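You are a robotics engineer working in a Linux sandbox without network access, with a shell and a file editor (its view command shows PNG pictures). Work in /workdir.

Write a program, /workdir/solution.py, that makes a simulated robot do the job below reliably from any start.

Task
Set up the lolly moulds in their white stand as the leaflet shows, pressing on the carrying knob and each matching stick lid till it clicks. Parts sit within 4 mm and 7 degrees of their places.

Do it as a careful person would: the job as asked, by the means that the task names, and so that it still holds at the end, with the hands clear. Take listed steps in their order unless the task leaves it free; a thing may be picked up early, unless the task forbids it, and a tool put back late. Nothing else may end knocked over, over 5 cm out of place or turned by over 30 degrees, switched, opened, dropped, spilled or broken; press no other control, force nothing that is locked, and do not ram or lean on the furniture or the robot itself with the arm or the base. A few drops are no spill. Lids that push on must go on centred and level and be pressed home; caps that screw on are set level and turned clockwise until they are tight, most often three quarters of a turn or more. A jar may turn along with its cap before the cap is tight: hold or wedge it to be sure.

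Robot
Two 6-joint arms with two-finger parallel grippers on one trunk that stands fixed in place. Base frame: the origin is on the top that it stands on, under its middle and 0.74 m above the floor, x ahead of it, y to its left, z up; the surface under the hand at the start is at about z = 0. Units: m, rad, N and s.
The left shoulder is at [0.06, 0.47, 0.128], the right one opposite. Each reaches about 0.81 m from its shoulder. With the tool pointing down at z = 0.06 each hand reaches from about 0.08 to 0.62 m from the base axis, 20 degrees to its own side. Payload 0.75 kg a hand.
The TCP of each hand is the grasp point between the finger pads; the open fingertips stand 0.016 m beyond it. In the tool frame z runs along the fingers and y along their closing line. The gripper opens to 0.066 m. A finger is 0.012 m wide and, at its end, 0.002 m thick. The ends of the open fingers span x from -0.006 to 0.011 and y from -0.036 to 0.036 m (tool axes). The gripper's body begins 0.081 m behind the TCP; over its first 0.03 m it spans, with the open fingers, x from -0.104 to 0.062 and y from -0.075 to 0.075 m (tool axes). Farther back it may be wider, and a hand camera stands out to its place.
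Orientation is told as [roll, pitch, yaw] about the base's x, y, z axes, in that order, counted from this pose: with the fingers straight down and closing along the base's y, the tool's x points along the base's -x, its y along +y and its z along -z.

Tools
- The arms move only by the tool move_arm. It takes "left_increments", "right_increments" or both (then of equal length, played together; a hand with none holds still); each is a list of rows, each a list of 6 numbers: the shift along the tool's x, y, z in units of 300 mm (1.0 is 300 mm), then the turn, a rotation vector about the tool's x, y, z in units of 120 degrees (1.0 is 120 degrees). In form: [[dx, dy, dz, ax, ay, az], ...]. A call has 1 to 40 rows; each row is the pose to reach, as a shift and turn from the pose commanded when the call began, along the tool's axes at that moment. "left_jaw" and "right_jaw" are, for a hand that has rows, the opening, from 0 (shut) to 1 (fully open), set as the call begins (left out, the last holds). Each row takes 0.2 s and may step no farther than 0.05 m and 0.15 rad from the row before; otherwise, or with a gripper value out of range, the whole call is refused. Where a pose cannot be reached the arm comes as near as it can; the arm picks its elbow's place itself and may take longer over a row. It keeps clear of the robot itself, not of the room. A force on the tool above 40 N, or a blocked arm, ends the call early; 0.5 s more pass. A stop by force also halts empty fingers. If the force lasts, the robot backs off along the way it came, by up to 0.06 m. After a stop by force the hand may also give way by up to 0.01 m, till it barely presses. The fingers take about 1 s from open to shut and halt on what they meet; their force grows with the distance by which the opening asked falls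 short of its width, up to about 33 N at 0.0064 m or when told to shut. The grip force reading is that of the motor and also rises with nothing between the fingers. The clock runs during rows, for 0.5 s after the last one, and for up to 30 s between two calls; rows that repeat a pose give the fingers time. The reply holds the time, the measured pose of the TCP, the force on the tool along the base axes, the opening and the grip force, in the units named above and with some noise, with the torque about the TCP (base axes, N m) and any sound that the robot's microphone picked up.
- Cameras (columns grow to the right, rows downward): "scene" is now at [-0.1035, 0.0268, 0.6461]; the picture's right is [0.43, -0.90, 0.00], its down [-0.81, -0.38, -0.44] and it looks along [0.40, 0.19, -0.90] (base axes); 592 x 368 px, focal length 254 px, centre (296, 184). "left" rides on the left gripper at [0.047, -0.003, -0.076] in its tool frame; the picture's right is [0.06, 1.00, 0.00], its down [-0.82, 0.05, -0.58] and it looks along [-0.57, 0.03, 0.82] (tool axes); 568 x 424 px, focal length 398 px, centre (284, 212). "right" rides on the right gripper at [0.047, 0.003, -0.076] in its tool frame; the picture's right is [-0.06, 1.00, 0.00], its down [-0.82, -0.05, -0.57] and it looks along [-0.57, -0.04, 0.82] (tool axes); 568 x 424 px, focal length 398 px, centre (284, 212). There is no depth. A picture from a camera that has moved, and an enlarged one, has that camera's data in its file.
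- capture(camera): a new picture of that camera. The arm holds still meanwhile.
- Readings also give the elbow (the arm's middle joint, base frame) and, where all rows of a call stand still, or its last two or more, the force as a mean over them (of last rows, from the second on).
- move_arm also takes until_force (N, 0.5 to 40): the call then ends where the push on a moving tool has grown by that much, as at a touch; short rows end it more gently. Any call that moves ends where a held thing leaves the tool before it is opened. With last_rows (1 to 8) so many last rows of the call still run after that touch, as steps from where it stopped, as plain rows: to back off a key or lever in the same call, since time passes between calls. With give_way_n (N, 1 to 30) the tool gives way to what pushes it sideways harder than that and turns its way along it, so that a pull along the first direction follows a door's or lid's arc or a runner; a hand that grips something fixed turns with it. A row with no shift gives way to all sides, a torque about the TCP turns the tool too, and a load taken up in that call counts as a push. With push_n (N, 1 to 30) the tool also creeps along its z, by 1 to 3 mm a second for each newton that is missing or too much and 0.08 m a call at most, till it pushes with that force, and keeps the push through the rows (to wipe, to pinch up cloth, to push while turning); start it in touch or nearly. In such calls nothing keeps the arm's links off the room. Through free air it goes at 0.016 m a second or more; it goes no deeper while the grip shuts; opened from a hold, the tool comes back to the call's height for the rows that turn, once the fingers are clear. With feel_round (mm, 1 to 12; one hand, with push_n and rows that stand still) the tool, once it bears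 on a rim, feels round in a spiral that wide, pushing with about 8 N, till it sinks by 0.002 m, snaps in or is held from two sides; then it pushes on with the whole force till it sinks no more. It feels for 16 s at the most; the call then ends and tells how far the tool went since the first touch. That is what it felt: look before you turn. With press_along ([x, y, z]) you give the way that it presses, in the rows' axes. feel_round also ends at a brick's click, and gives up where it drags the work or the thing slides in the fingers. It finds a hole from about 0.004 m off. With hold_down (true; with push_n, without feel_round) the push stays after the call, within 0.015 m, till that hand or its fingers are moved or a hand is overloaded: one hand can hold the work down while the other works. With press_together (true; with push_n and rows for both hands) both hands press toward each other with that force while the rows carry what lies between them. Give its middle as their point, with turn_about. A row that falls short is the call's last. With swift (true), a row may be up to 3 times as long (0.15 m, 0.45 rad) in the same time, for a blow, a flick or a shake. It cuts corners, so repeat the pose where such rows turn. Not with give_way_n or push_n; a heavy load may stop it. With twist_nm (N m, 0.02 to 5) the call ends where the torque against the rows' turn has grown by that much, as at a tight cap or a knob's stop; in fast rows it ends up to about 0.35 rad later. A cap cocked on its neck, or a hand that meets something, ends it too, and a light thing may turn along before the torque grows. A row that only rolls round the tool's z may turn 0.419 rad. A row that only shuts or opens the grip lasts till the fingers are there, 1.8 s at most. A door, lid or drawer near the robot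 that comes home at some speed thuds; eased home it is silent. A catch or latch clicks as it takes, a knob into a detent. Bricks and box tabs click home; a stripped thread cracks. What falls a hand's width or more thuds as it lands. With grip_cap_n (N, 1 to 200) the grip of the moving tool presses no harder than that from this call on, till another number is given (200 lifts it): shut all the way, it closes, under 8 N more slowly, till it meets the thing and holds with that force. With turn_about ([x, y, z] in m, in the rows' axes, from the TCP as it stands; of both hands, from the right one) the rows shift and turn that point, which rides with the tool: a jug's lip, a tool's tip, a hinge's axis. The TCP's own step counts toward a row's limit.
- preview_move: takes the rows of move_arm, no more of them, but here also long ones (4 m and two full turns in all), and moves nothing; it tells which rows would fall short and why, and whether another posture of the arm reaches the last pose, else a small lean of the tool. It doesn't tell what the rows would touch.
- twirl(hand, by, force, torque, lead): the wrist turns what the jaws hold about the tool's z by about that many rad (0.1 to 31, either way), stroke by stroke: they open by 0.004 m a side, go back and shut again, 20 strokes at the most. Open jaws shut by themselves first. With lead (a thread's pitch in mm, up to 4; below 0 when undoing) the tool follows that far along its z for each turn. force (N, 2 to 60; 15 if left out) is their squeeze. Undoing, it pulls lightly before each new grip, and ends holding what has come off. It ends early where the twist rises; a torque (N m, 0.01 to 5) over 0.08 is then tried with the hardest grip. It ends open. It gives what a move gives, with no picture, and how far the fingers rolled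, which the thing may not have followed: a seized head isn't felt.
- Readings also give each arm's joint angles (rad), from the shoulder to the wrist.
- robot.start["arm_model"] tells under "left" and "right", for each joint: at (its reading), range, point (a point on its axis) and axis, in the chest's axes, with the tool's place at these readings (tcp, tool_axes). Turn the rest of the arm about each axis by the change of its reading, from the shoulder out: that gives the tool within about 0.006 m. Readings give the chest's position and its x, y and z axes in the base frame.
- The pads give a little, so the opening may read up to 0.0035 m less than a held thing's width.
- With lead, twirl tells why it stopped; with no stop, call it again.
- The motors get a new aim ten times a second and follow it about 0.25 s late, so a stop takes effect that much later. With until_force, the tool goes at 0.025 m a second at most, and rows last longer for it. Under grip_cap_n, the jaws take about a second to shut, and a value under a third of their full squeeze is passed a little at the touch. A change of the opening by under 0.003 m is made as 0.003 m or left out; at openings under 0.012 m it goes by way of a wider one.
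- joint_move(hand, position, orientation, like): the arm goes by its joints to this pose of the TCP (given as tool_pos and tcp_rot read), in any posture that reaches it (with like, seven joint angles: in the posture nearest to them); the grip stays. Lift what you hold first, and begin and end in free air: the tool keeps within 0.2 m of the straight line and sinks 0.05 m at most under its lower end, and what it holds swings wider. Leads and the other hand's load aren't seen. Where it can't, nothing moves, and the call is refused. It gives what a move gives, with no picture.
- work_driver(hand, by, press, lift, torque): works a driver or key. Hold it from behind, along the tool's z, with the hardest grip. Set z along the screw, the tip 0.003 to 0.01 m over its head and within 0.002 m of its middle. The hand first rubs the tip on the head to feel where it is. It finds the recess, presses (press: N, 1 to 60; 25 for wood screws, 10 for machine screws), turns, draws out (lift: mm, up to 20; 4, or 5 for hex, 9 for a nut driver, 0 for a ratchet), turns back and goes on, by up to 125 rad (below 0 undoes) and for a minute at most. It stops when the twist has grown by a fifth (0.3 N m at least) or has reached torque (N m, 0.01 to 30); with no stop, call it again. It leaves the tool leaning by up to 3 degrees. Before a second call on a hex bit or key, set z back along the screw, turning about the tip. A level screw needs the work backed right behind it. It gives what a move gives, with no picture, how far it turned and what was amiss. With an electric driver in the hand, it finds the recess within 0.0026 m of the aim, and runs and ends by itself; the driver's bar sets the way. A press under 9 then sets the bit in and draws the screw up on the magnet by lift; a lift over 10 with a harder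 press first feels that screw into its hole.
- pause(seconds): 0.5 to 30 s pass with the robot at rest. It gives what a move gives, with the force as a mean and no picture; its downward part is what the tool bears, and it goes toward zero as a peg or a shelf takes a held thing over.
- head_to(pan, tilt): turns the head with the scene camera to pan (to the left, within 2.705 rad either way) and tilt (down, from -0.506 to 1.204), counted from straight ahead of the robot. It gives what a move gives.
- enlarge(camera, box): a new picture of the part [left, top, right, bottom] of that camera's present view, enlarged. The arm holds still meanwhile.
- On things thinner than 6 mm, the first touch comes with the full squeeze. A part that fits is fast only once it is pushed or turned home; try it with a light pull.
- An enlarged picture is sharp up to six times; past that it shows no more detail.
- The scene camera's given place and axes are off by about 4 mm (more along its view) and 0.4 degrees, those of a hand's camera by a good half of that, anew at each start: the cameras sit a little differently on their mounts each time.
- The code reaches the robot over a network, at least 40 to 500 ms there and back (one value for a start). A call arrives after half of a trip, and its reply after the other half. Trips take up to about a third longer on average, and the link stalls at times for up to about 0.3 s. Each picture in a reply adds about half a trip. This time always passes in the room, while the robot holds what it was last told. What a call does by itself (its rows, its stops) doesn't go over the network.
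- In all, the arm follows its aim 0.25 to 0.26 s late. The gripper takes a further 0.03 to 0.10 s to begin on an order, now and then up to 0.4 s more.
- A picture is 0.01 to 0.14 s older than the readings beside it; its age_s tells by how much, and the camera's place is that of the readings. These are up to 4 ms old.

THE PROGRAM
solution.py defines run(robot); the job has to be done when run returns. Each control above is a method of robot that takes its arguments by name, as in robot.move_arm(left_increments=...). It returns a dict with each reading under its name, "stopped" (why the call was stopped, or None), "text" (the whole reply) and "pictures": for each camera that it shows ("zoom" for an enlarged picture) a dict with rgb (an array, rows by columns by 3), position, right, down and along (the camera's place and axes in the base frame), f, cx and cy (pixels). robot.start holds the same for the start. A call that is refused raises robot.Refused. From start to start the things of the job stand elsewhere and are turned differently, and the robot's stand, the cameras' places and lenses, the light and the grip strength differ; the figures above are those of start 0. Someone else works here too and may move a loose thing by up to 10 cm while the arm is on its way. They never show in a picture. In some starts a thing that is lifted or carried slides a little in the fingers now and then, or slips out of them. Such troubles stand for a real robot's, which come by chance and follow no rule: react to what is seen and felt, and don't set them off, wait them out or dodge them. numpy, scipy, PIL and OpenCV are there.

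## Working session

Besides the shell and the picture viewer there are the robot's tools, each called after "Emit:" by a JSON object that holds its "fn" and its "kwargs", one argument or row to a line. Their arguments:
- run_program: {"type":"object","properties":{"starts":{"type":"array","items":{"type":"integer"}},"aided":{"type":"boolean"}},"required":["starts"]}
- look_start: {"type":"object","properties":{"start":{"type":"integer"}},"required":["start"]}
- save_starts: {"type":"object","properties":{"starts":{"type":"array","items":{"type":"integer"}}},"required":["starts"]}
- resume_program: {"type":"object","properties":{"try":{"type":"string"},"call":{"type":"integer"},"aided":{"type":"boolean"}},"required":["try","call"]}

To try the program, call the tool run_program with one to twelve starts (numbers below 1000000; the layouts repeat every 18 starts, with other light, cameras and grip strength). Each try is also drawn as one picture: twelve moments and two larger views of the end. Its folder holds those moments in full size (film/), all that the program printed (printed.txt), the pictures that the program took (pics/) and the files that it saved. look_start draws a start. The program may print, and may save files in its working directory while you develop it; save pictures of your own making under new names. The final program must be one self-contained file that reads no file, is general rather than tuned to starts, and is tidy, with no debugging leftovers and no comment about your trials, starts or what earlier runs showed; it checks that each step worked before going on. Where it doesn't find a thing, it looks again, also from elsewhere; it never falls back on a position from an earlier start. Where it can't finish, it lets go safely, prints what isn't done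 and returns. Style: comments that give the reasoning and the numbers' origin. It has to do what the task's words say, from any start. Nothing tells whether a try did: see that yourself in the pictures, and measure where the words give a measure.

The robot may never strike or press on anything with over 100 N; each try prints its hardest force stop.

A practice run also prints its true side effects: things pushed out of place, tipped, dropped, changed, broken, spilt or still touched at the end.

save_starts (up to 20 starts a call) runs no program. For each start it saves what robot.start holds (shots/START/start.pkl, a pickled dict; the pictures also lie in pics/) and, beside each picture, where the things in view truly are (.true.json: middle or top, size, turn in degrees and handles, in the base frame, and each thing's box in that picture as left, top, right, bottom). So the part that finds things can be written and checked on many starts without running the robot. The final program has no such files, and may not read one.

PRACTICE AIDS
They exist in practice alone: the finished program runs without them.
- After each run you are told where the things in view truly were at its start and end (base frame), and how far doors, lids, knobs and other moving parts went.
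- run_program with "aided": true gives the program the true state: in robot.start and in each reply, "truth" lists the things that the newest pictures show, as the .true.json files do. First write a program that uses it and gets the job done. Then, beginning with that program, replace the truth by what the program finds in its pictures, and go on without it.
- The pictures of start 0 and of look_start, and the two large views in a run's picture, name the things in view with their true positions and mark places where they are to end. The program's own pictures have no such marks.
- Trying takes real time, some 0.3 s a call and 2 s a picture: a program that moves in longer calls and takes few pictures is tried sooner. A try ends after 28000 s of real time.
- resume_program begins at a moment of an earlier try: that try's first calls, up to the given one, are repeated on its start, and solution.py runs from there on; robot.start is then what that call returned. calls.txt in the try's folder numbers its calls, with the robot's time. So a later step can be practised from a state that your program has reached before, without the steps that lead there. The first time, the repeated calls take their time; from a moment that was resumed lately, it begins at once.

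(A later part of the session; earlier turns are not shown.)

```bash
cd /workdir; cat src/p9_job.py
```

```text
# --------------------------------------------------------------------------------------
# The job
# --------------------------------------------------------------------------------------

# Tool places (x, y to the arm's own side, z, yaw) for the survey: higher than anything on the
# top, and turned different ways so that the joints' offsets can be told apart.
SURVEY = ((0.30, 0.32, 0.28, 0.0), (0.36, 0.11, 0.28, 1.0), (0.20, 0.15, 0.27, -1.2))
PARKED = (0.32, 0.45, 0.35, 0.0)
SEARCHED = [np.array([0.3, y, 0]) for y in (0.3, 0, -0.3)]  # from these the hands see the whole top
SQUEEZE = {mould_kind: 28, lid_kind: 200, knob_kind: 200}  # N; the moulds have thin walls

# A job without mishaps takes about 45 steps, and a part three at most after it is picked up.
MOST_STEPS, MOST_STEPS_HELD, MOST_MISSES, MOST_CARRIES = 150, 6, 3, 5


def aloft(side, x, y, z, yaw):
    sign = 1 if side == "left" else -1
    outward = np.arctan2(sign * y - SHOULDER[side][1], x - SHOULDER[side][0])
    return solve_arm(side, pose(about_z(outward + sign * yaw) @ TOOL_DOWN, (x, sign * y, z)))


# height: how far above its seat a part meets the rim (stud, deck, mould). corner: of what goes
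# in, in the part's axes. leans: across and along, enough to dip that corner by about 2 mm.
# inset: how far from the sides it dips in, about twice the error of aim. dip: how deep. A
# mould's height is hard to see end-on, so it goes on to a light touch; a lid that touched
# would tip its mould.
Entry = collections.namedtuple("Entry", "height corner leans inset dip")
ENTRY = {knob_kind: Entry(STUD_Z - DECK_Z, np.array([4.5, 4.5, 0]) * MM, (5 * DEG, 5 * DEG), 1.5 * MM, 0.6 * MM),
         mould_kind: Entry(DECK_Z - FLOOR_Z, np.array([12, 24, 0]) * MM, (6 * DEG, 3 * DEG), 2.7 * MM, 3 * MM),
         lid_kind: Entry(7 * MM, np.array([8, 20, -7]) * MM, (6.5 * DEG, 3 * DEG), 2.7 * MM, 1.5 * MM)}


class Dip:
    """The openings leave less play than the joints can aim to. So a part comes in leaning, dips
    one corner in, moves sideways till that corner meets the sides, and only then goes down."""

    def __init__(self, arm, step, seat, signs):
        self.arm, self.part, self.spin, self.seat = arm, arm.part(), step.spin, seat
        self.height, corner, (across, along), *_ = ENTRY[self.part.kind]
        self.corner = corner * (*signs, 1)
        self.lean = shift(*self.corner) @ turn(Y, signs[0] * across) @ turn(X, -signs[1] * along) @ shift(*-self.corner)
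        # The way from the middle of the opening to its sides. The knob has the hole, not the peg.
        self.way = np.array([*signs, 0]) * (-1 if self.part.kind is knob_kind else 1)

    def rim(self):
        return self.seat.level(self.height + self.corner[2])[2, 3]

    def tip(self, middle=False):
        """The corner, or the middle of the part's lower end, in the tool's axes."""
        return carry(self.part.T @ inv(self.spin), self.corner * (Z if middle else 1))

    def pose(self, height, inset=0.0):
        """The tool pose that has the corner at a height over the rim."""
        return self.seat.level(self.height + height) @ shift(*-inset * self.way) @ self.lean @ self.spin @ inv(self.part.T)

    def poised(self, inset):
        """The tool pose from which the shoulder alone, in 6 mm, brings the corner to the rim."""
        q = solve_arm(self.arm.side, self.pose(0, inset))
        if q is None:
            raise Setback(f"the {self.arm.side} arm can't reach")
        q[1] += 6 * MM / self.arm.motions(self.tip())[2, 1]
        return chain(self.arm.side, q)[0]

    def gaps(self):
        """How far the corner is from each of its two sides; below zero, it presses on them."""
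        return (self.corner - carry(inv(self.seat.level()) @ self.arm.pose(), self.tip())) * self.way

    def sideways(self, distances):
        return self.arm.wrist_step(self.tip(), self.seat.level()[:3, :3] @ (self.way * distances))

    def righted(self, depth):
        """The tool pose that has the part upright at a depth, its corner pushed on a little."""
        level = self.seat.level(self.height - depth)
        return level @ shift(*(1.5 * MM - self.gaps()) * self.way) @ self.spin @ inv(self.part.T)

    def feel_in(self, inset, lower):
        """Dips, meets the sides and goes down, as if the rim lay that much lower. True if it feels as if it is in."""
        arm, rim, depth = self.arm, self.rim() - lower, min(0.57 * self.height, 7 * MM)
        arm.settle(self.poised(inset), self.tip(), unit(arm.motions(self.tip())[:3, 1]), within=0.7 * MM)
        arm.sink(self.tip(), rim, ENTRY[self.part.kind].dip, push=5)
        for beyond in (4.5 * MM, 3 * MM, 3 * MM):  # friction swallows part of a step
            if self.gaps()[:2].max() > -1.5 * MM:
                arm.nudge(self.sideways(np.maximum(self.gaps() + beyond, 0)))
        if arm.sink(self.tip(), rim, depth, push=7.5) and self.part.kind is not mould_kind:
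            return True
        arm.slide(self.righted(depth + 0.5 * MM + lower), pace=SLOW / 2, free=False)  # its lean may have wedged it
        end = self.tip(middle=True)
        if self.part.kind is not mould_kind:
            return arm.sink(end, rim, 3.5 * MM, push=11)
        # A mould that is in goes on freely. One that isn't mustn't be pushed: it would swing between the pads.
        return carry(arm.pose(), end)[2] < rim - 4.5 * MM and arm.sink(end, rim, 13 * MM, push=7) and arm.force[2] < 7

    def cost(self):
        """Leaning may strain the arm or bring it near a neighbour, and a wrist that isn't
        upright may lift the corner out again as it moves it sideways."""
        arm = self.arm
        q = solve_arm(arm.side, self.pose(-4 * MM))
        if q is None or np.abs(q - arm.q).max() > 1:
            return np.inf
        rise = arm.motions(self.tip())[2] @ self.sideways(4.5 * MM)
        return (3 * strain(q) + 5 * (reach(arm.side, self.pose(6 * MM)) is None) + max(rise, -rise / 4) / (0.5 * MM)
                + tightness(arm_clearance(arm.world, arm.side, q, arm.gap, (self.part,))))


class Stuck(Exception):
    """The job can't be finished."""


class Job:
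    def __init__(self, robot):
        self.robot, self.world, self.arms = robot, World(robot.start), {}
        self.mat, self.tones = mat_tone(robot.start["pictures"]["scene"]), {}
        for side in SHOULDER:
            self.arms[side] = Arm(robot, self.world, side, self.arms)
        self.steps, self.carries, self.carried = [], 0, np.zeros(3)

    # ---- looking ----

    def view_of(self, name, picture):
        view = View(picture, name, self.mat, self.tones.get(name))
        self.tones[name] = view.tone
        if name in self.arms:
            view.read = solve_arm(name, view.T @ inv(self.world.mounts[name]))
            view.gap = self.arms[name].gap
        return view

    def hand_view(self, side):
        return self.view_of(side, self.robot.capture(camera=side)["pictures"][side])

    def enlarged(self, box):
        return self.robot.enlarge(camera="scene", box=[int(edge) for edge in box])["pictures"]["zoom"]

    def panorama(self):
        """The head's whole view, pieced together from its enlarged quarters."""
        h, w = np.array(self.robot.start["pictures"]["scene"]["rgb"].shape[:2]) // 2
        tiles = [[self.enlarged((left, top, left + w, top + h)) for left in (0, w)] for top in (0, h)]
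        rgb = np.vstack([np.hstack([tile["rgb"] for tile in tiles_]) for tiles_ in tiles])
        return self.view_of("scene", {**tiles[0][0], "rgb": rgb})

    def close_up(self, point):
        """The head's view of a point, enlarged five times."""
        plain = self.robot.start["pictures"]["scene"]
        size = np.array(plain["rgb"].shape[1::-1])
        local = carry(inv(self.world.cameras["scene"].pose()), point)
        middle = (plain["cx"], plain["cy"]) + plain["f"] * local[:2] / local[2]
        corner = np.clip(middle - size / 10, 0, size - size // 5).astype(int)
        return self.view_of("scene", self.enlarged(np.r_[corner, corner + size // 5]))

    def look(self, view):
        """Measures all known things in the view, and forgets the loose ones that have gone."""
        world = self.world
        fits = world.observe(view, world.known())
        for thing in world.known():
            if thing not in fits and thing.carrier is None and world.refutes(view, thing):
                world.put(thing, None)
        return fits

    def confirm(self, arm, thing):
        """Makes sure that a thing is still where the hand is about to go, unless the arm hides it."""
        shown = 0
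        for name in (arm.side, "scene"):
            if thing.placed():
                view = self.close_up(thing.middle()) if name == "scene" else self.hand_view(name)
                if any(other is thing or other.carrier is thing for other in self.look(view)):
                    return
                shown = max(shown, self.world.support(view, thing, thing.pose()).shown) if thing.placed() else 1
        if shown > 0.25:
            self.world.put(thing, None)
            raise Setback(f"the {thing} isn't where it was")

    def views_of(self, point, distance):
        """Views of a point, one after another: the head's, then the hands' from several sides."""
        self.park()
        yield self.close_up(point)
        for side in sorted(self.arms, key=lambda side: np.linalg.norm(point - SHOULDER[side])):
            for yaw in (0, 1.5, -1.5):
                q = next(vantages(self.world, side, point, distance, yaw), None)
                if q is not None:
                    self.arms[side].travel(q)
                    yield self.hand_view(side)
            self.park(side)

    def lost(self):
        return [thing for thing in self.world.things if thing.T is None]

    def scan(self, view):
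        self.look(view)
        self.world.search(view, rare=True)
        self.world.relief.carve(view, self.world.known())

    def find_lost(self):
        """Looks for what is lost: by the head, with the hands out of its way, then by the hands'
        cameras, first where it was and then all over the top."""
        self.scan(self.panorama())
        if self.lost():
            self.park()
            self.scan(self.panorama())
        for thing in self.lost():
            places = [] if thing.former is None else [thing.former[:3, 3] * (1, 1, 0)]
            views = (view for place in places + SEARCHED for view in self.views_of(place, 0.33))
            while thing.T is None and (view := next(views, None)):
                self.scan(view)

    def park(self, *sides):
        for side in sides or self.arms:
            goal = aloft(side, *PARKED)
            if np.abs(self.arms[side].q - goal).max() > 0.15:
                self.arms[side].travel(goal)

    def survey(self):
        world = self.world
        for side, arm in self.arms.items():
            # Nothing is known yet, so the hands first rise over everything.
            outward = unit((arm.pose()[:3, 3] - SHOULDER[side])[:2])
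            x, y = SHOULDER[side][:2] + 0.3 * outward
            arm.follow([aloft(side, x, abs(y), 0.3, 0), aloft(side, *PARKED)])
        self.robot.head_to(pan=0.12, tilt=1.0)
        views = [self.panorama()]
        world.cameras["scene"].T = views[0].T
        for side, arm in self.arms.items():
            for place in SURVEY:
                arm.follow([aloft(side, *place)])
                views.append(self.hand_view(side))
            arm.follow([aloft(side, *PARKED)])
        reads = {side: arm.tool.read for side, arm in self.arms.items()}
        for view in views:
            view.live = False
        world.search(views[0])
        world.calibrate(views)
        for view in views[1:]:
            world.search(view, views)
        world.enter(views[0])
        world.relief.leaflets, world.relief.walls = find_leaflets(views[0], world.known()), find_walls(views[0])
        for view in views:
            world.enter(view)
            world.relief.carve(view, world.known())
        for side, arm in self.arms.items():
            arm.tool.read = reads[side]

    # ---- handling ----

    def close_in(self, arm, part, G):
        """Brings the open fingers round the part, to G in its axes, looking again on the way."""
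        arm.escape = arm.pose()
        arm.slide(back(part.pose() @ G, 0.033))
        self.look(self.hand_view(arm.side))
        if not part.placed():
            raise Setback(f"the {part} has gone")
        arm.settle(back(part.pose() @ G, 0.031), within=1.2 * MM)
        arm.slide(part.pose() @ G, pace=SLOW)
        arm.settle(part.pose() @ G, within=1.5 * MM)

    def shut(self, arm, part, grip):
        arm.grip = grip
        arm.jaws(0, grip_cap_n=SQUEEZE[part.kind])
        if not arm.grips():
            raise Setback(f"the fingers shut to {arm.gap / MM:.0f} mm on the {part}")

    def close_on(self, arm, part, grip, G):
        """Shuts the fingers, which stand at G in the part's axes, and books the part as held."""
        self.shut(arm, part, grip)
        # The pads centre the part and turn its faces square to them.
        held = inv(arm.pose()) @ part.pose() @ G
        held = pose(turn(np.cross(held[:3, 1], Y))[:3, :3] @ held[:3, :3], held[:3, 3] * (1, 0, 1)) @ inv(grip.G)
        L = lever(held[:3, 3])
        doubt = variance((1.5 * MM, 0.3 * MM, 1.5 * MM), (1 * DEG, 2.5 * DEG, 1.5 * DEG))
        self.world.put(part, arm.pose() @ held, arm.tool, L @ doubt @ L.T)

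    def check_hold(self, arm, watcher=None):
        """Measures the held part from its own hand and, if there is one, from the watching hand
        or head. If it shows less well than it should, it may have slid far between the pads."""
        part = arm.part()
        if not arm.grips():
            raise Setback(f"the {part} has slipped from the {arm.side} hand")
        views, shares, amiss = [], [], False
        for name in (arm.side, watcher or "scene"):
            if watcher or amiss or not views:
                views.append(self.close_up(part.middle()) if name == "scene" else self.hand_view(name))
                shares.append(self.look(views[-1]).get(part, Fit(None)).share)
                if shares[-1] < 0.65:
                    shown, own, _, _ = self.world.support(views[-1], part, part.pose())
                    faded = part.colour == "white" and own > 0.9 * shown  # no edges against the stand or a leaflet
                    amiss |= not faded and (name == arm.side or shown > 0.3)
        seen = amiss and self.world.regain(views, part) or max(shares) > 0
        part.missed = 0 if seen else part.missed + 1
        if part.missed == MOST_MISSES:
            raise Setback(f"the {part} can't be made out in the {arm.side} hand")

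    def let_go(self, arm):
        arm.escape = back(arm.pose(), 0.06)
        arm.jaws(arm.grip.gap(14 * MM))
        arm.grip = None
        arm.slide(arm.escape)
        arm.escape = None

    def pick(self, part, step):
        arm, planned = self.arms[step.side], part.pose()
        self.park(OTHER[step.side])
        arm.travel(reach(arm.side, back(planned @ step.G, step.far)), step.gap)
        part.steps = part.missed = 0
        part.failed.append((step.side, step.grip))  # till it has worked
        self.confirm(arm, part)
        distance, angle = apart(planned @ step.G, part.pose() @ step.G)
        if distance > 8 * MM or angle > 8 * DEG and part.kind is not knob_kind:
            raise Setback(f"the {part} has been moved")
        self.close_in(arm, part, step.G)
        self.close_on(arm, part, step.grip, step.G)
        moved = arm.pose() @ inv(planned @ step.G)
        arm.slide(*[moved @ T for T in step.out], free=False)
        arm.escape = None
        self.check_hold(arm)
        part.failed.pop()

    def take_over(self, part, step):
        taker, giver = self.arms[step.side], self.arms[OTHER[step.side]]

        def check(watcher):
            self.check_hold(giver, watcher)
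            if not (hands_clear(Grip(inv(part.T), giver.grip.width), step.turned, 4 * MM)
                    and apart(part.pose() @ step.turned.G, step.place @ step.turned.G)[1] < 20 * DEG):
                raise Setback(f"the {part} has slid")

        self.park(taker.side)
        giver.travel(reach(giver.side, step.place @ inv(part.T)))
        check(None)
        taker.travel(solve_arm(taker.side, back(part.pose() @ step.turned.G, HAND_BACK)), step.grip.gap())
        check(taker.side)
        self.close_in(taker, part, step.turned.G)
        self.close_on(taker, part, step.grip, step.turned.G)
        taker.escape, giver.escape = None, back(giver.pose(), HAND_BACK)
        giver.jaws(giver.grip.gap())
        giver.grip = None
        giver.slide(giver.escape)
        giver.escape = None
        self.check_hold(taker, giver.side)

    def lay(self, arm):
        """Lays the held part on a free spot."""
        part = arm.part()
        T = laying(self.world, part, arm.side)
        if T is None:
            raise Stuck(f"no room to lay the {part} down")
        self.park(OTHER[arm.side])
        arm.travel(reach(arm.side, back(T, LOOK_BACKS[1])))
        arm.escape = arm.pose()
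        with contextlib.suppress(Setback):  # a stop on the way means that it is down already
            arm.slide(T, pace=SLOW, free=False)
        self.world.put(part, None)  # it may topple or roll, so it is sought afresh
        part.failed = []
        self.let_go(arm)

    def look_closely(self, arm):
        """Measures the held part and the stand together, from the hand and from the head."""
        self.check_hold(arm, "scene")
        if not self.world.stand.placed():
            raise Setback("the stand has gone")

    def unsettle(self, part, seat):
        """After a push the stand may have slid, a mould tipped and the part swung between the pads."""
        world = self.world
        world.loosen(world.stand, variance((2 * MM, 2 * MM, 0), (0, 0, 1 * DEG)))
        world.loosen(part, part.play() / 25)
        if seat.below:
            seat.below.fill(world, seat.below.part)

    def enter(self, arm, step, seat):
        """Gets the lower end of the hovering part into its opening."""
        part, lower = arm.part(), 0.0
        entry = ENTRY[part.kind].height
        dips = sorted((Dip(arm, step, seat, signs) for signs in itertools.product((1, -1), repeat=2)), key=Dip.cost)
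        # If the aim is off to one side, the opposite corner has the best chance next.
        dips[1:] = sorted((dip for dip in dips[1:] if dip.cost() < dips[0].cost() + 3), key=lambda dip: dip.way @ dips[0].way)
        for inset, dip in zip(ENTRY[part.kind].inset * np.array([1, 1, 1.3, 1.3, 0.7]), itertools.cycle(dips)):
            arm.slide(dip.poised(inset), pace=SLOW)
            self.look_closely(arm)
            entered = dip.feel_in(inset, lower)
            self.unsettle(part, seat)
            self.look_closely(arm)
            if entered and seat.height(part) < 0.9 * entry:
                return
            # It stands on the rim. If it seems to be under it, the next dip has to go that much lower.
            lower = np.clip(entry - seat.height(part), 0, 0.05 * entry)
            # Lifted clear and upright, it lets a mould that it has tipped drop back.
            arm.slide(dip.pose(6 * MM), seat.level(entry + 20 * MM) @ step.spin @ inv(part.T), pace=SLOW, free=False)
            self.unsettle(part, seat)
            self.look_closely(arm)
        raise Setback(f"the {part} doesn't find its opening")

    def put(self, part, step, seat):
        arm, world = self.arms[step.side], self.world

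        def above(height):
            """The tool pose that holds the part upright over its seat."""
            return seat.level(height) @ step.spin @ inv(part.T)

        self.park(OTHER[step.side])
        hover = solve_arm(arm.side, above(HOVER[part.kind]))
        arm.travel(None if hover is None else raised(arm.side, hover))
        self.confirm(arm, world.stand)
        arm.travel(solve_arm(arm.side, above(HOVER[part.kind])))
        self.look_closely(arm)
        arm.escape, arm.clicked = above(HOVER[part.kind]), False
        arm.settle(above(HOVER[part.kind]), part.T[:3, 3], Z, within=2.5 * MM)
        for height in (0.048, 0.03) if part.kind is lid_kind else ():  # first the stick's tip alone
            arm.slide(above(height), pace=SLOW)
            if seat.height(part) > height + 6 * MM:
                self.unsettle(part, seat)
                raise Setback(f"the stick of the {part} has met something")
        try:
            self.enter(arm, step, seat)
            # From here on the opening guides the part.
            arm.slide(above(step.short + (part.kind is mould_kind) * 1.5 * MM), pace=SLOW, free=False)
            if part.kind is not mould_kind:
                arm.press(above(0), part.T[:3, 3])
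        except Setback:
            if not arm.clicked:  # a part that has clicked is home, whatever came after
                raise
        self.unsettle(part, seat)
        if part.kind is not mould_kind:
            arm.relax()
            if not arm.clicked:
                raise Setback(f"the {part} doesn't click")
        else:
            self.look_closely(arm)
            if seat.height(part) > 0.85 * ENTRY[part.kind].height:  # from lower down it slides home by itself
                raise Setback(f"the {part} isn't in its slot")
        seat.fill(world, part)
        self.let_go(arm)
        if part not in self.look(self.hand_view(arm.side)):
            self.inspect([seat])

    def inspect(self, seats):
        """Looks at filled seats, from more sides as long as a part isn't made out there, and
        books a seat as open again if no view shows its part and two show that it is missing."""
        world, doubts = self.world, {seat: 0 for seat in seats}
        for view in self.views_of(np.mean([seat.part.middle() for seat in seats], axis=0), 0.24):
            fits = self.look(view)
            if not world.stand.placed():
                raise Setback("the stand has gone")
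            for seat in list(doubts):
                shown, own, _, _ = world.support(view, seat.part, seat.part.pose())
                doubts[seat] += shown > 0.25 and own < 0.35 * shown
                if seat.part in fits:
                    del doubts[seat]
            if not doubts:
                return
        for seat in doubts:
            if doubts[seat] > 1 and not any(thing.carrier is seat.part for thing in world.things):
                world.put(seat.part, None)
                seat.part = None

    def carry_stand(self, step):
        arm, stand, knob = self.arms[step.side], self.world.stand, self.world.knob
        self.carries += 1
        self.park(OTHER[step.side])
        arm.travel(reach(arm.side, back(knob.pose() @ step.G, LOOK_BACKS[1])), step.gap)
        self.confirm(arm, stand)
        self.close_in(arm, knob, step.G)
        self.shut(arm, knob, step.grip)
        T, arm.escape = arm.pose(), None
        try:
            arm.slide(shift(0, 0, 8 * MM) @ T, shift(*step.move + (0, 0, 8 * MM)) @ T, shift(*step.move) @ T,
                      pace=SLOW, free=False)
        finally:
            moved = (arm.pose() - T)[:3, 3] * (1, 1, 0)
            stand.T, self.carried = shift(*moved) @ stand.T, self.carried + moved
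            self.world.loosen(stand, stand.play())
            self.let_go(arm)
        self.confirm(arm, stand)

    # ---- deciding ----

    def open_seats(self):
        return [seat for seats in self.steps for seat in seats if seat.part is None]

    def make_room(self, worth, wanted=()):
        """Carries the stand aside if that gains enough; True if it did."""
        if self.world.knob.seated() and self.carries < MOST_CARRIES:
            for gain, move in better_places(self.world, self.open_seats(), wanted)[:25]:
                if gain > worth and (step := carrying(self.world, move)):
                    self.carry_stand(step)
                    return True
        return False

    def take(self, seats):
        """Picks up a part for one of the seats or, if none can go in yet, clears the way."""
        world = self.world
        if self.make_room(1.5):
            return
        loose, wanted, awkward = [thing for thing in world.known() if thing.loose()], [], []
        for seat in seats:
            parts = [part for part in loose if seat.suits(part)]
            endings = endings_for(world, parts[0], seat) if parts else {}
            if not any(endings.values()):
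                wanted += [world.stand] * bool(parts)
                continue
            wanted += parts
            plans = [(sum(step.cost for step in steps), steps, part) for part in parts
                     if (steps := plan(world, part, endings))]
            for _, steps, part in sorted(plans, key=lambda option: option[0]):
                if steps[-1].action == "put":
                    return self.pick(part, steps[0])
                awkward.append((part, steps[0]))
        if not wanted:
            seats[0].searches += 1
            raise (Setback if seats[0].searches < 3 else Stuck)(f"no {seats[0]} is to be seen")
        if awkward:
            return self.pick(*awkward[0])
        if self.make_room(-1.0, wanted):
            return
        distances = {thing: min(other.shape.distance(carry(inv(other.pose()), thing.kind.skin)).min() for other in wanted)
                     for thing in loose if thing not in wanted}
        for thing in sorted(distances, key=distances.get):
            if distances[thing] < 0.08 and (steps := plan(world, thing, {})):
                self.pick(thing, steps[0])
                return self.lay(self.arms[steps[0].side])
        # What is in the way may be no more than ground that hasn't been seen well.
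        for view in self.views_of(wanted[0].middle(), 0.3):
            self.scan(view)
        seats[0].searches += 1
        raise (Setback if seats[0].searches < 3 else Stuck)(f"the hands find no way to the {wanted[0]}")

    def pass_on(self, arm, seats):
        """Takes the held part one step nearer to its seat."""
        part = arm.part()
        seat = next((seat for seat in seats if seat.suits(part)), None)
        part.steps += 1
        if seat is None or part.steps > MOST_STEPS_HELD or part.missed >= MOST_MISSES:
            return self.lay(arm)  # a fresh pick may do what this one couldn't
        held = arm.side, Grip(inv(part.T), arm.grip.width, arm.grip.cost, arm.grip.final)
        step = plan(self.world, part, endings_for(self.world, part, seat, held), held)[1]
        if step.action == "put":
            seat.tried.append(held)
            self.put(part, step, seat)
        elif step.action == "take":
            self.take_over(part, step)
        else:
            self.lay(arm)

    def recover(self):
        """Finds out what the hands still hold, and draws them back the way they came."""
        for arm in self.arms.values():
            if arm.part():
                arm.jaws(0)
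                if not arm.grips():
                    self.world.put(arm.part(), None)
            if arm.grip and not arm.part():
                arm.jaws(max(arm.grip.gap(14 * MM), min(arm.gap + 8 * MM, FULL_GAP)))
                arm.grip = None
        for arm in sorted(self.arms.values(), key=lambda arm: arm.part() is not None):
            escape, arm.escape = arm.escape, None
            if escape is not None:
                arm.slide(escape, free=False)
            if arm.part():
                self.check_hold(arm)

    def put_stand_back(self):
        """Undoes as much of the carrying as a hand can in one go; True if there was any to undo."""
        if np.linalg.norm(self.carried) > 0.025 and self.carries < 2 * MOST_CARRIES:
            for share in (1.0, 0.8, 0.6, 0.4):
                if step := carrying(self.world, -share * self.carried):
                    self.carry_stand(step)
                    return True
        return False

    def advance(self):
        """Takes the next step. True when all is done and has been seen to be."""
        holding = [arm for arm in self.arms.values() if arm.part()]
        if not holding or not self.world.stand.placed():
            self.find_lost()
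        if not self.world.stand.placed():
            raise Setback("the stand isn't to be seen")
        self.steps = self.steps or leaflet_steps(self.world.stand)
        seats = next(filter(None, ([seat for seat in seats if seat.part is None] for seats in self.steps)), [])
        if holding:
            self.pass_on(holding[0], seats)
        elif seats:
            self.take(seats)
        elif not self.put_stand_back():
            self.inspect(sum(self.steps, []))
            self.park()
            return not self.open_seats()
        return False

    def work(self):
        self.survey()
        trouble = None
        for _ in range(MOST_STEPS):
            try:
                if trouble:
                    self.recover()
                trouble = None
                if self.advance():
                    return
            except Setback as why:
                trouble = why
        raise Stuck(trouble or "it takes too many attempts")

    def give_up(self, why):
        """Puts down what the hands hold, takes them clear and tells what is left."""
        for arm in self.arms.values():
            with contextlib.suppress(Setback, Stuck):
                self.recover()
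                if arm.part():
                    self.lay(arm)
            with contextlib.suppress(Setback):
                if not arm.part() and self.world.relief.walls:
                    self.park(arm.side)
        left = ", ".join(map(str, self.open_seats())) if self.steps else "all parts"
        print(f"Not finished, because {why}. Not in place: {left or 'no part'}.")


def run(robot):
    job = Job(robot)
    try:
        job.work()
        print("The knob, the six moulds and their lids are in place.")
    except (Stuck, Setback) as why:
        job.give_up(why)
```

```bash
cd /workdir; cat src/p5_world.py
```

```text
# --------------------------------------------------------------------------------------
# Searching a picture for a part by its silhouette
# --------------------------------------------------------------------------------------

PITCH = 2 * MM  # the size of a pixel, at the part, in which silhouettes are compared


def covered(view, things, corner=(0, 0), size=None, scale=1.0):
    size = view.size if size is None else size
    mask = np.zeros((int(size[1]), int(size[0])), np.uint8)
    for thing in things:
        mask |= view.silhouette(thing.shape, thing.pose(), corner, size, scale)
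    return mask


def grown(mask, pixels):
    return cv2.dilate(mask, np.ones((2 * pixels + 1,) * 2, np.uint8))


def surroundings(mask):
    """The band from 2 to 12 mm outside a silhouette."""
    return grown(mask, 6) - grown(mask, 1)


Support = collections.namedtuple("Support", "shown own mat around")


class Patch:
    """The picture round a point, at PITCH, as a map of where a colour speaks for a part (+1)
    and where the bare mat speaks against it (-1). What is covered or unseen says nothing."""

    def __init__(self, view, colour, point, radius, covers):
        self.view, self.point = view, point
        self.scale = view.depth(point) / view.f / PITCH
        self.half = int(radius / PITCH)
        self.uv = view.project(point)
        self.corner = self.uv - self.half / self.scale
        self.size = (2 * self.half, 2 * self.half)
        grid = self.corner + (np.dstack(np.meshgrid(*[np.arange(2 * self.half)] * 2)) + 0.5) / self.scale
        own, mat = (sample(view.colour(name), grid) for name in (colour, "mat"))
        alike, unlike = (covered(view, [thing for thing in covers if (thing.colour == colour) == same],
                                 self.corner, self.size, self.scale) > 0 for same in (True, False))
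        self.open = ((grid > 0) & (grid < view.size)).all(2) & ~alike & ~(unlike & (own < 0.5))
        self.own, self.mat = own * self.open, mat * self.open
        self.vote = 1.3 * self.own - 0.7 * self.mat - 0.3 * self.open.astype(np.float32)

    def support(self, shape, T):
        """The parts of the silhouette that show at all, that have the colour, and that are mat,
        and the part of its surroundings that has the colour too."""
        mask = self.view.silhouette(shape, T, self.corner, self.size, self.scale)
        return Support(*(layer[where].sum() / max(where.sum(), 1) for layer, where in (
            (self.open, mask > 0), (self.own, mask > 0), (self.mat, mask > 0), (self.own, surroundings(mask) > 0))))

    def slide(self, shape, T):
        """The best place, on its level, for the shape turned as in T: score and pose."""
        mask = self.view.silhouette(shape, T, self.corner, self.size, self.scale)
        if not mask.any():
            return 0.0, T
        rim = surroundings(mask)
        x, y, w, h = cv2.boundingRect(rim | mask)
        inner, rim = (layer[y:y + h, x:x + w] / np.float32(max(layer.sum(), 1)) for layer in (mask, rim))
        # Where the colour runs on past the outline, the silhouette is only part of something.
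        score = cv2.matchTemplate(self.vote, inner, cv2.TM_CCORR) - cv2.matchTemplate(self.own, rim, cv2.TM_CCORR)
        _, best, _, at = cv2.minMaxLoc(score)
        moved = self.view.on_level(self.uv + (np.array(at) - (x, y)) / self.scale, self.point[2])
        return best, shift(*(moved - self.point)) @ T


def candidates(view, shape, rests, colour, covers):
    """Rest poses whose silhouettes suit the picture, as (score, pose), best first. Silhouettes
    change with the line of sight, so they are drawn anew for each cell that shows the colour."""
    cell = 0.06
    free = view.colour(colour) * (1 - grown(covered(view, [t for t in covers if t.colour == colour]), 2))
    rows, columns = np.nonzero(cv2.erode(free, np.ones((2, 2), np.uint8)) > 0.5)
    points = view.on_level(np.c_[columns, rows] + 0.5, 0.03)
    points = points[on_table(points)]
    cells, which = np.unique(np.round(points[:, :2] / cell), axis=0, return_inverse=True)
    found = []
    for k in range(len(cells)):
        inside = points[which.ravel() == k]
        if len(inside) * (view.depth(inside[0]) / view.f) ** 2 < (14 * MM) ** 2:
            continue
        patch = Patch(view, colour, inside.mean(0), shape.radius + 0.045, covers)
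        if patch.mat.mean() < 0.1 or patch.own.sum() < 0.2 * (shape.radius / PITCH) ** 2:
            continue  # a wall or a leaflet, or too little of the colour
        trials = []
        for rest in rests:
            patch.point = view.on_level(patch.uv, carry(rest, shape.middle)[2])
            trials.append(patch.slide(shape, shift(*patch.point[:2], 0) @ rest))
        trials.sort(key=lambda trial: -trial[0])
        found += [(score, T) for score, T in trials[:8] if score > 0.25]
    distinct = []
    for score, T in sorted(found, key=lambda trial: -trial[0]):
        if all(d > 0.012 or a > 25 * DEG for d, a in (apart(T, other) for _, other in distinct)):
            distinct.append((score, T))
    return distinct


# --------------------------------------------------------------------------------------
# The world: one Kalman filter over the joints' offsets, the cameras' mounts and the parts
# --------------------------------------------------------------------------------------

UNKNOWNS = 6 * 24  # two arms, three cameras, four fingers, the holder and fourteen parts


def lever(arm):
    """Takes a shift and turn at one point to those at a point that lies 'arm' from it."""
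    return np.block([[np.eye(3), np.cross(arm, np.eye(3))], [np.zeros((3, 3)), np.eye(3)]])


def variance(place, angle, axes=np.eye(3)):
    """The covariance for these standard deviations (m, rad) along the given axes."""
    both = np.kron(np.eye(2), axes)
    return both @ np.diag(np.r_[np.broadcast_to(place, 3), np.broadcast_to(angle, 3)] ** 2) @ both.T


class Body:
    """Anything whose pose T, in the axes of its carrier, the filter estimates."""

    def __init__(self, world, T=LEVEL, carrier=None):
        self.rows = slice(6 * len(world.bodies), 6 * len(world.bodies) + 6)
        self.T, self.carrier = T, carrier
        world.bodies.append(self)

    def pose(self):
        return self.T if self.carrier is None else self.carrier.pose() @ self.T

    def slope(self, point):
        """How each unknown shifts and turns the body, taken at a point that rides on it."""
        J, axes = np.zeros((6, UNKNOWNS)), np.eye(3)
        if self.carrier is not None:
            J, axes = self.carrier.slope(point), self.carrier.pose()[:3, :3]
        J[:, self.rows] = lever(point - self.pose()[:3, 3]) @ np.kron(np.eye(2), axes)
        return J

    def correct(self, step):
        self.T = nudged(self.T, step)


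class Tool(Body):
    """The true tool: the joints stand where they read, plus offsets that stay all but constant."""

    def __init__(self, world, side):
        super().__init__(world)
        self.side, self.read, self.offset = side, np.zeros(6), np.zeros(6)

    def pose(self):
        return chain(self.side, self.read + self.offset)[0]

    def slope(self, point):
        J = np.zeros((6, UNKNOWNS))
        J[:, self.rows] = lever(point - self.pose()[:3, 3]) @ jacobian(self.side, self.read + self.offset)
        return J

    def correct(self, step):
        self.offset = self.offset + step


class Thing(Body):
    """A part of the set, or a finger. T is None while its place isn't known."""

    def __init__(self, world, kind, colour, T=None, carrier=None):
        super().__init__(world, T, carrier)
        self.kind, self.shape, self.colour = kind, kind.shape, colour
        self.former = None  # its last known pose
        self.failed = []    # the (side, grip) of picks that went wrong
        self.steps = 0      # handovers and attempts to put it in since it was picked up
        self.missed = 0     # checks in a row that didn't show it in the hand

    def __str__(self):
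        return f"{self.colour} {self.kind.name}"

    def middle(self):
        return carry(self.pose(), self.shape.middle)

    def placed(self):
        return self.T is not None and (not self.seated() or self.carrier.placed())

    def seated(self):
        return isinstance(self.carrier, Thing)

    def loose(self):
        return self.carrier is None and self.kind not in (stand_kind, holder_kind)

    def correct(self, step):
        if self.T is not None:
            super().correct(step)

    def play(self):
        """How far it may have been shifted unnoticed, or can move in its seat, in its carrier's axes."""
        if self.kind.name == "finger":
            return np.zeros((6, 6))
        if self.seated() and self.kind is mould_kind:  # it can tip about the deck
            L = lever((FLOOR_Z - DECK_Z) * Z)
            return L @ variance(0.4 * MM, (1.2 * DEG, 1.6 * DEG, 0.7 * DEG)) @ L.T
        if self.seated():
            return variance(0.6 * MM, 0.9 * DEG)
        if self.carrier is not None:  # it can slide between the pads and swing about them
            L = lever(self.T[:3, 3])
            swing = (1.2, 7, 1.5) if self.kind is mould_kind else (3, 7, 5)  # flat walls lie square to them
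            return L @ variance((4 * MM, 1 * MM, 4 * MM), np.array(swing) * DEG) @ L.T
        rise, tilt = self.kind.slack
        return variance((5 * MM, 5 * MM, rise), (tilt, tilt, 6 * DEG))


class Limb:
    """A hand or forearm, as something that hides things from the other cameras."""

    colour = "black"

    def __init__(self, shape, T):
        self.shape, self.T = shape, T

    def pose(self):
        return self.T

    def middle(self):
        return carry(self.T, self.shape.middle)


def on_table(points):
    """The part of the top that the arms reach."""
    return (points[..., 0] > -0.06) & (points[..., 0] < 0.72) & (np.abs(points[..., 1]) < 0.68)


class World:
    def __init__(self, start):
        self.bodies, self.P = [], np.zeros((UNKNOWNS, UNKNOWNS))
        self.relief = Relief()
        self.tools, self.cameras, self.fingers, self.mounts = {}, {"scene": Body(self)}, {}, {}
        for side in SHOULDER:
            tool = self.tools[side] = Tool(self, side)
            self.mounts[side] = inv(read_pose(start, side)) @ camera_pose(start["pictures"][side])
            self.cameras[side] = Body(self, self.mounts[side], tool)
            self.fingers[side] = {s: Thing(self, Kind("finger", FINGERS[s]), "black", LEVEL, tool)
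                                  for s in (1, -1)}
        self.stand, self.knob = Thing(self, stand_kind, "white"), Thing(self, knob_kind, "white")
        self.holder = Thing(self, holder_kind, "wood")
        self.things = [self.stand, self.holder, self.knob] + [
            Thing(self, kind, colour) for kind in (mould_kind, lid_kind)
            for colour in ("teal", "yellow", "pink") for _ in range(2)]

    def doubt_all(self):
        """The errors that the robot's data give for its joints and cameras."""
        self.P[:] = 0
        for name, camera in self.cameras.items():
            size = 1.0 if name == "scene" else 0.6
            self.loosen(camera, size ** 2 * variance((4 * MM, 4 * MM, 6 * MM), 0.4 * DEG, camera.T[:3, :3]))
        for tool in self.tools.values():
            self.loosen(tool, np.diag(np.array([1, 1.5, 1.5, 2.5, 2.5, 3]) * DEG) ** 2)
        for thing in self.known():
            self.loosen(thing, thing.play() + variance((0.05, 0.05, 0), 0))

    def loosen(self, body, covariance):
        self.P[body.rows, body.rows] += covariance

    def drift(self, side):
        """The offsets differ by about 0.05 degrees from posture to posture."""
        self.loosen(self.tools[side], np.eye(6) * (0.05 * DEG) ** 2)

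    def put(self, thing, T, carrier=None, covariance=None):
        """Starts a thing's estimate afresh at T (base frame; None if it is lost)."""
        thing.former = thing.pose() if thing.placed() else thing.former
        thing.T, thing.carrier = T if carrier is None else inv(carrier.pose()) @ T, carrier
        self.P[thing.rows] = self.P[:, thing.rows] = 0
        self.loosen(thing, thing.play() if covariance is None else covariance)

    def known(self):
        return [thing for thing in self.things if thing.placed()]

    def enter(self, view):
        """Puts the arm of a hand's camera where it stood for this view, and the view where it truly was."""
        if view.name in self.tools:
            self.tools[view.name].read = view.read
            self.set_gap(view.name, view.gap)
        view.T = self.cameras[view.name].pose()

    def set_gap(self, side, gap):
        for s, finger in self.fingers[side].items():
            finger.T = shift(0, s * gap / 2, 0)

    def covers(self, view, thing=None, point=None):
        """What may hide the thing at the point (or anything) in this view."""
        others = self.known()
        for side, tool in self.tools.items():
            if side == view.name:
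                others += self.fingers[side].values()
            elif view.live:
                q = tool.read + tool.offset
                T, points, _ = chain(side, q)
                others += [Limb(hand_shape(round(2 * self.fingers[side][1].T[1, 3], 3)), T),
                           Limb(FOREARM_SHAPE, pose(about_z(q[0]) @ about_y(q[1] + q[2]), points[2]))]
        if thing is None:
            return others
        way, reach = unit(point - view.eye), thing.shape.radius + 0.01
        return [other for other in others if other is not thing
                and np.linalg.norm(np.cross(other.middle() - view.eye, way)) < other.shape.radius + reach]

    def support(self, view, thing, T):
        """As Patch.support, for the thing at T."""
        middle = carry(T, thing.shape.middle)
        if view.depth(middle) < 0.03:
            return Support(0, 0, 0, 0)
        covers = [other for other in self.covers(view, thing, middle)
                  if other.colour != thing.colour or view.depth(other.middle()) < view.depth(middle) + 0.02]
        return Patch(view, thing.colour, middle, 1.4 * thing.shape.radius, covers).support(thing.shape, T)

    def sight(self, view, thing):
        """Measures a known thing in a view and corrects everything by it. Gives the fit, or
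        None if too little of the thing was found there."""
        T, middle = thing.pose(), thing.middle()
        if not view.shows(middle, -60):
            return None
        H = thing.slope(T[:3, 3]) - self.cameras[view.name].slope(T[:3, 3])
        # Even a perfect fit errs by a third of a pixel, and by what the shape leaves out. In
        # the thing's apparent size, that is an error of depth.
        sideways, ray = 0.15 * MM + 0.3 * view.depth(middle) / view.f, middle - view.eye
        floor = variance(sideways, sideways / thing.shape.radius)
        floor[:3, :3] += np.outer(ray, ray) * (2 * sideways / thing.shape.radius) ** 2
        tight = H @ self.P @ H.T + floor
        # A seated part can't shift, and a glimpse from the head is too little to tell that a held one has.
        bound = thing.seated() or thing.carrier and view.name == "scene" and self.support(view, thing, T).shown < 0.5
        loose = tight + H[:, thing.rows] @ thing.play() @ H[:, thing.rows].T * (not bound)
        covers = self.covers(view, thing, middle)
        starts, least, across = [T], 0.45, view.T[:3, :2]
        doubt = np.sqrt(np.trace(across.T @ tight[:3, :3] @ across))
        if doubt > 5 * MM and thing.carrier is None and (view.live or view.name in self.tools):
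            patch = Patch(view, thing.colour, middle, thing.shape.radius + 0.015 + 2.5 * doubt, covers)
            starts.append(patch.slide(thing.shape, T)[1])
            least = 0.45 if view.live else 0.75  # in the survey, such a match places the camera for all others
        found = max((fit(view, thing.shape, start, thing.colour, np.linalg.inv(loose), covers, about=T)
                     for start in starts), key=lambda found: found.share * found.seen)
        shown, own, mat, _ = self.support(view, thing, found.T)
        if found.seen < 0.04 or found.share < least or mat > 0.2 * shown or own < 0.4 * shown:
            return None

        # The fit was free to follow a thing that had shifted. If it agrees with the filter
        # (chi-square with six degrees of freedom), the thing is taken to have stayed.
        evidence = (np.linalg.inv(loose) + found.info) @ between(T, found.T)
        after = {stayed: np.linalg.inv(np.linalg.inv(S) + found.info)
                 for stayed, S in ((True, tight), (False, loose))}
        stayed = bool(evidence @ (after[False] - after[True]) @ evidence < 30)
        if not stayed:
            # It may also have strayed to a neighbour's edges, so a shift has to explain clearly more.
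            held = fit(view, thing.shape, T, thing.colour, np.linalg.inv(tight), covers)
            if held.share > found.share - 0.12:
                found, stayed = held, True
                evidence = (np.linalg.inv(tight) + found.info) @ between(T, found.T)
                after[True] = np.linalg.inv(np.linalg.inv(tight) + found.info)
            else:
                self.loosen(thing, thing.play())
        before = tight if stayed else loose
        gain = self.P @ H.T @ np.linalg.inv(before)
        step = gain @ after[stayed] @ evidence
        self.P -= gain @ (before - after[stayed]) @ gain.T
        for body in self.bodies:
            body.correct(step[body.rows])
        view.T = self.cameras[view.name].pose()
        return found

    def observe(self, view, things):
        """Sights the things, those first that show best, and gives the fits by thing."""
        self.enter(view)
        order = sorted(things, key=lambda thing: (thing.seated(), np.linalg.norm(
            view.project(thing.middle()) - view.size * (0.5, 0.3)) / thing.shape.radius))
        fits = {thing: self.sight(view, thing) for thing in order}
        return {thing: found for thing, found in fits.items() if found}

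    def refutes(self, view, thing):
        """Does the view show the bare mat where the thing should be?"""
        shown, own, mat, _ = self.support(view, thing, thing.pose())
        return mat > 0.12 and mat > 0.35 * shown and mat > own

    def regain(self, views, thing):
        """Seeks a held part that has slid or swung between the pads, in views from different
        sides, since glare or a finger can mislead in any one. True if it has been found to have."""
        tool, votes, covers = thing.carrier.pose(), {}, {}
        for view in views:
            self.enter(view)
            covers[view] = [other for other in self.covers(view) if other is not thing]
            patch = Patch(view, thing.colour, tool[:3, 3], thing.shape.radius + 0.05, covers[view])
            votes[patch] = 2 * patch.own - patch.open

        def agreement(T):
            """The area (m2) of the silhouettes that has the part's colour, less that which hasn't."""
            return sum((vote * patch.view.silhouette(thing.shape, T, patch.corner, patch.size, patch.scale)).sum()
                       for patch, vote in votes.items()) * PITCH ** 2

        def fitted(T, prior):
            fits = []
            for view in views:
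                fits.append(fit(view, thing.shape, T, thing.colour, prior + sum(f.info for f in fits), covers[view]))
                T = fits[-1].T
            share = np.average([f.share for f in fits], weights=[0.01 + f.seen / max(f.share, 0.1) for f in fits])
            return share + agreement(T) / area, share, T

        trials = [tool @ shift(x, 0, z) @ turn(Y, swing * DEG) @ thing.T @ turn(Z, roll * DEG)
                  for x, z in box((-8, 0, 8), (-14, -7, 0, 7, 14), [0])[:, :2] * MM for swing in range(-108, 109, 9)
                  for roll in ((0, -24, 24) if thing.kind is lid_kind else (0,))]
        trials.sort(key=agreement)
        area, axes = max(agreement(trials[-1]), (15 * MM) ** 2), np.kron(np.eye(2), tool[:3, :3])
        tight = variance(1 * MM, 1 * DEG)
        loose = np.linalg.inv(axes @ thing.play() @ axes.T + tight)
        # A change has to explain clearly more than none, and a large one more than a small one.
        stayed, near = fitted(thing.pose(), np.linalg.inv(tight)), fitted(thing.pose(), loose)
        far = max((fitted(T, loose) for T in trials[-6:]), key=lambda found: found[0])
        score, share, T = far if far[0] > near[0] + 0.1 else near
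        if share < 0.55 or score < stayed[0] + 0.1:
            return False
        self.put(thing, T, thing.carrier)
        for view in views:
            self.observe(view, [thing])
        return True

    def search(self, view, others=(), rare=False):
        """Looks in a view for the things whose places aren't known. The other views must
        not refute a find; that rules out the pictures of parts on the leaflet."""
        self.enter(view)
        for (kind, colour), alike in itertools.groupby(self.things, lambda t: (t.kind, t.colour)):
            lost = [thing for thing in alike if thing.T is None]
            if not lost:
                continue
            finds, thing, prior = [], lost[0], np.linalg.inv(lost[0].play())
            rests = kind.rests + (kind.rare_rests if rare else [])
            for _, T in candidates(view, kind.shape, rests, colour, self.covers(view))[:10]:
                if thing is self.stand and thing.former is not None and T[:3, 0] @ thing.former[:3, 0] < 0:
                    T = T @ turn(Z, np.pi)
                thing.T = T  # for the moment, so that what it carries counts as cover
                found = fit(view, kind.shape, T, colour, prior, self.covers(view, thing, thing.middle()))
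                shown, own, mat, around = self.support(view, thing, found.T)
                thing.T = None
                if (found.share > 0.55 and shown > 0.4 and own > 0.6 * shown and mat < 0.12 * shown
                        and around < (0.18 if kind is knob_kind else 0.4)):
                    finds.append(found)
            for found in sorted(finds, key=lambda f: -f.share * f.seen):
                if lost and self.plausible(lost[0], found.T, view, others):
                    self.put(lost.pop(0), found.T)

    def plausible(self, thing, T, view, others):
        inner = carry(T, np.array([corners.mean(0) for corners in thing.shape.corners]))
        if any(other.shape.distance(carry(inv(other.pose()), inner)).min() < 1 * MM
               for other in self.known() if other is not self.holder):
            return False
        if any(LEAFLET.blocks(carry(inv(L), view.eye), carry(inv(L), inner)).all() for L in self.relief.leaflets):
            return False
        against = False
        for other in others:
            self.enter(other)
            shown, _, mat, _ = self.support(other, thing, T)
            against |= mat > 0.15 and mat > 0.4 * shown
        self.enter(view)
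        return not against

    def calibrate(self, views):
        """The filter is linearised where it stands, at first some degrees off, so the survey
        is gone through twice."""
        for _ in range(2):
            self.doubt_all()
            for view in views:
                if view.name in self.tools:
                    self.drift(view.name)
                    self.observe(view, self.fingers[view.name].values())
                fits = self.observe(view, self.known())
                self.observe(view, [thing for thing in self.known() if thing not in fits])
```

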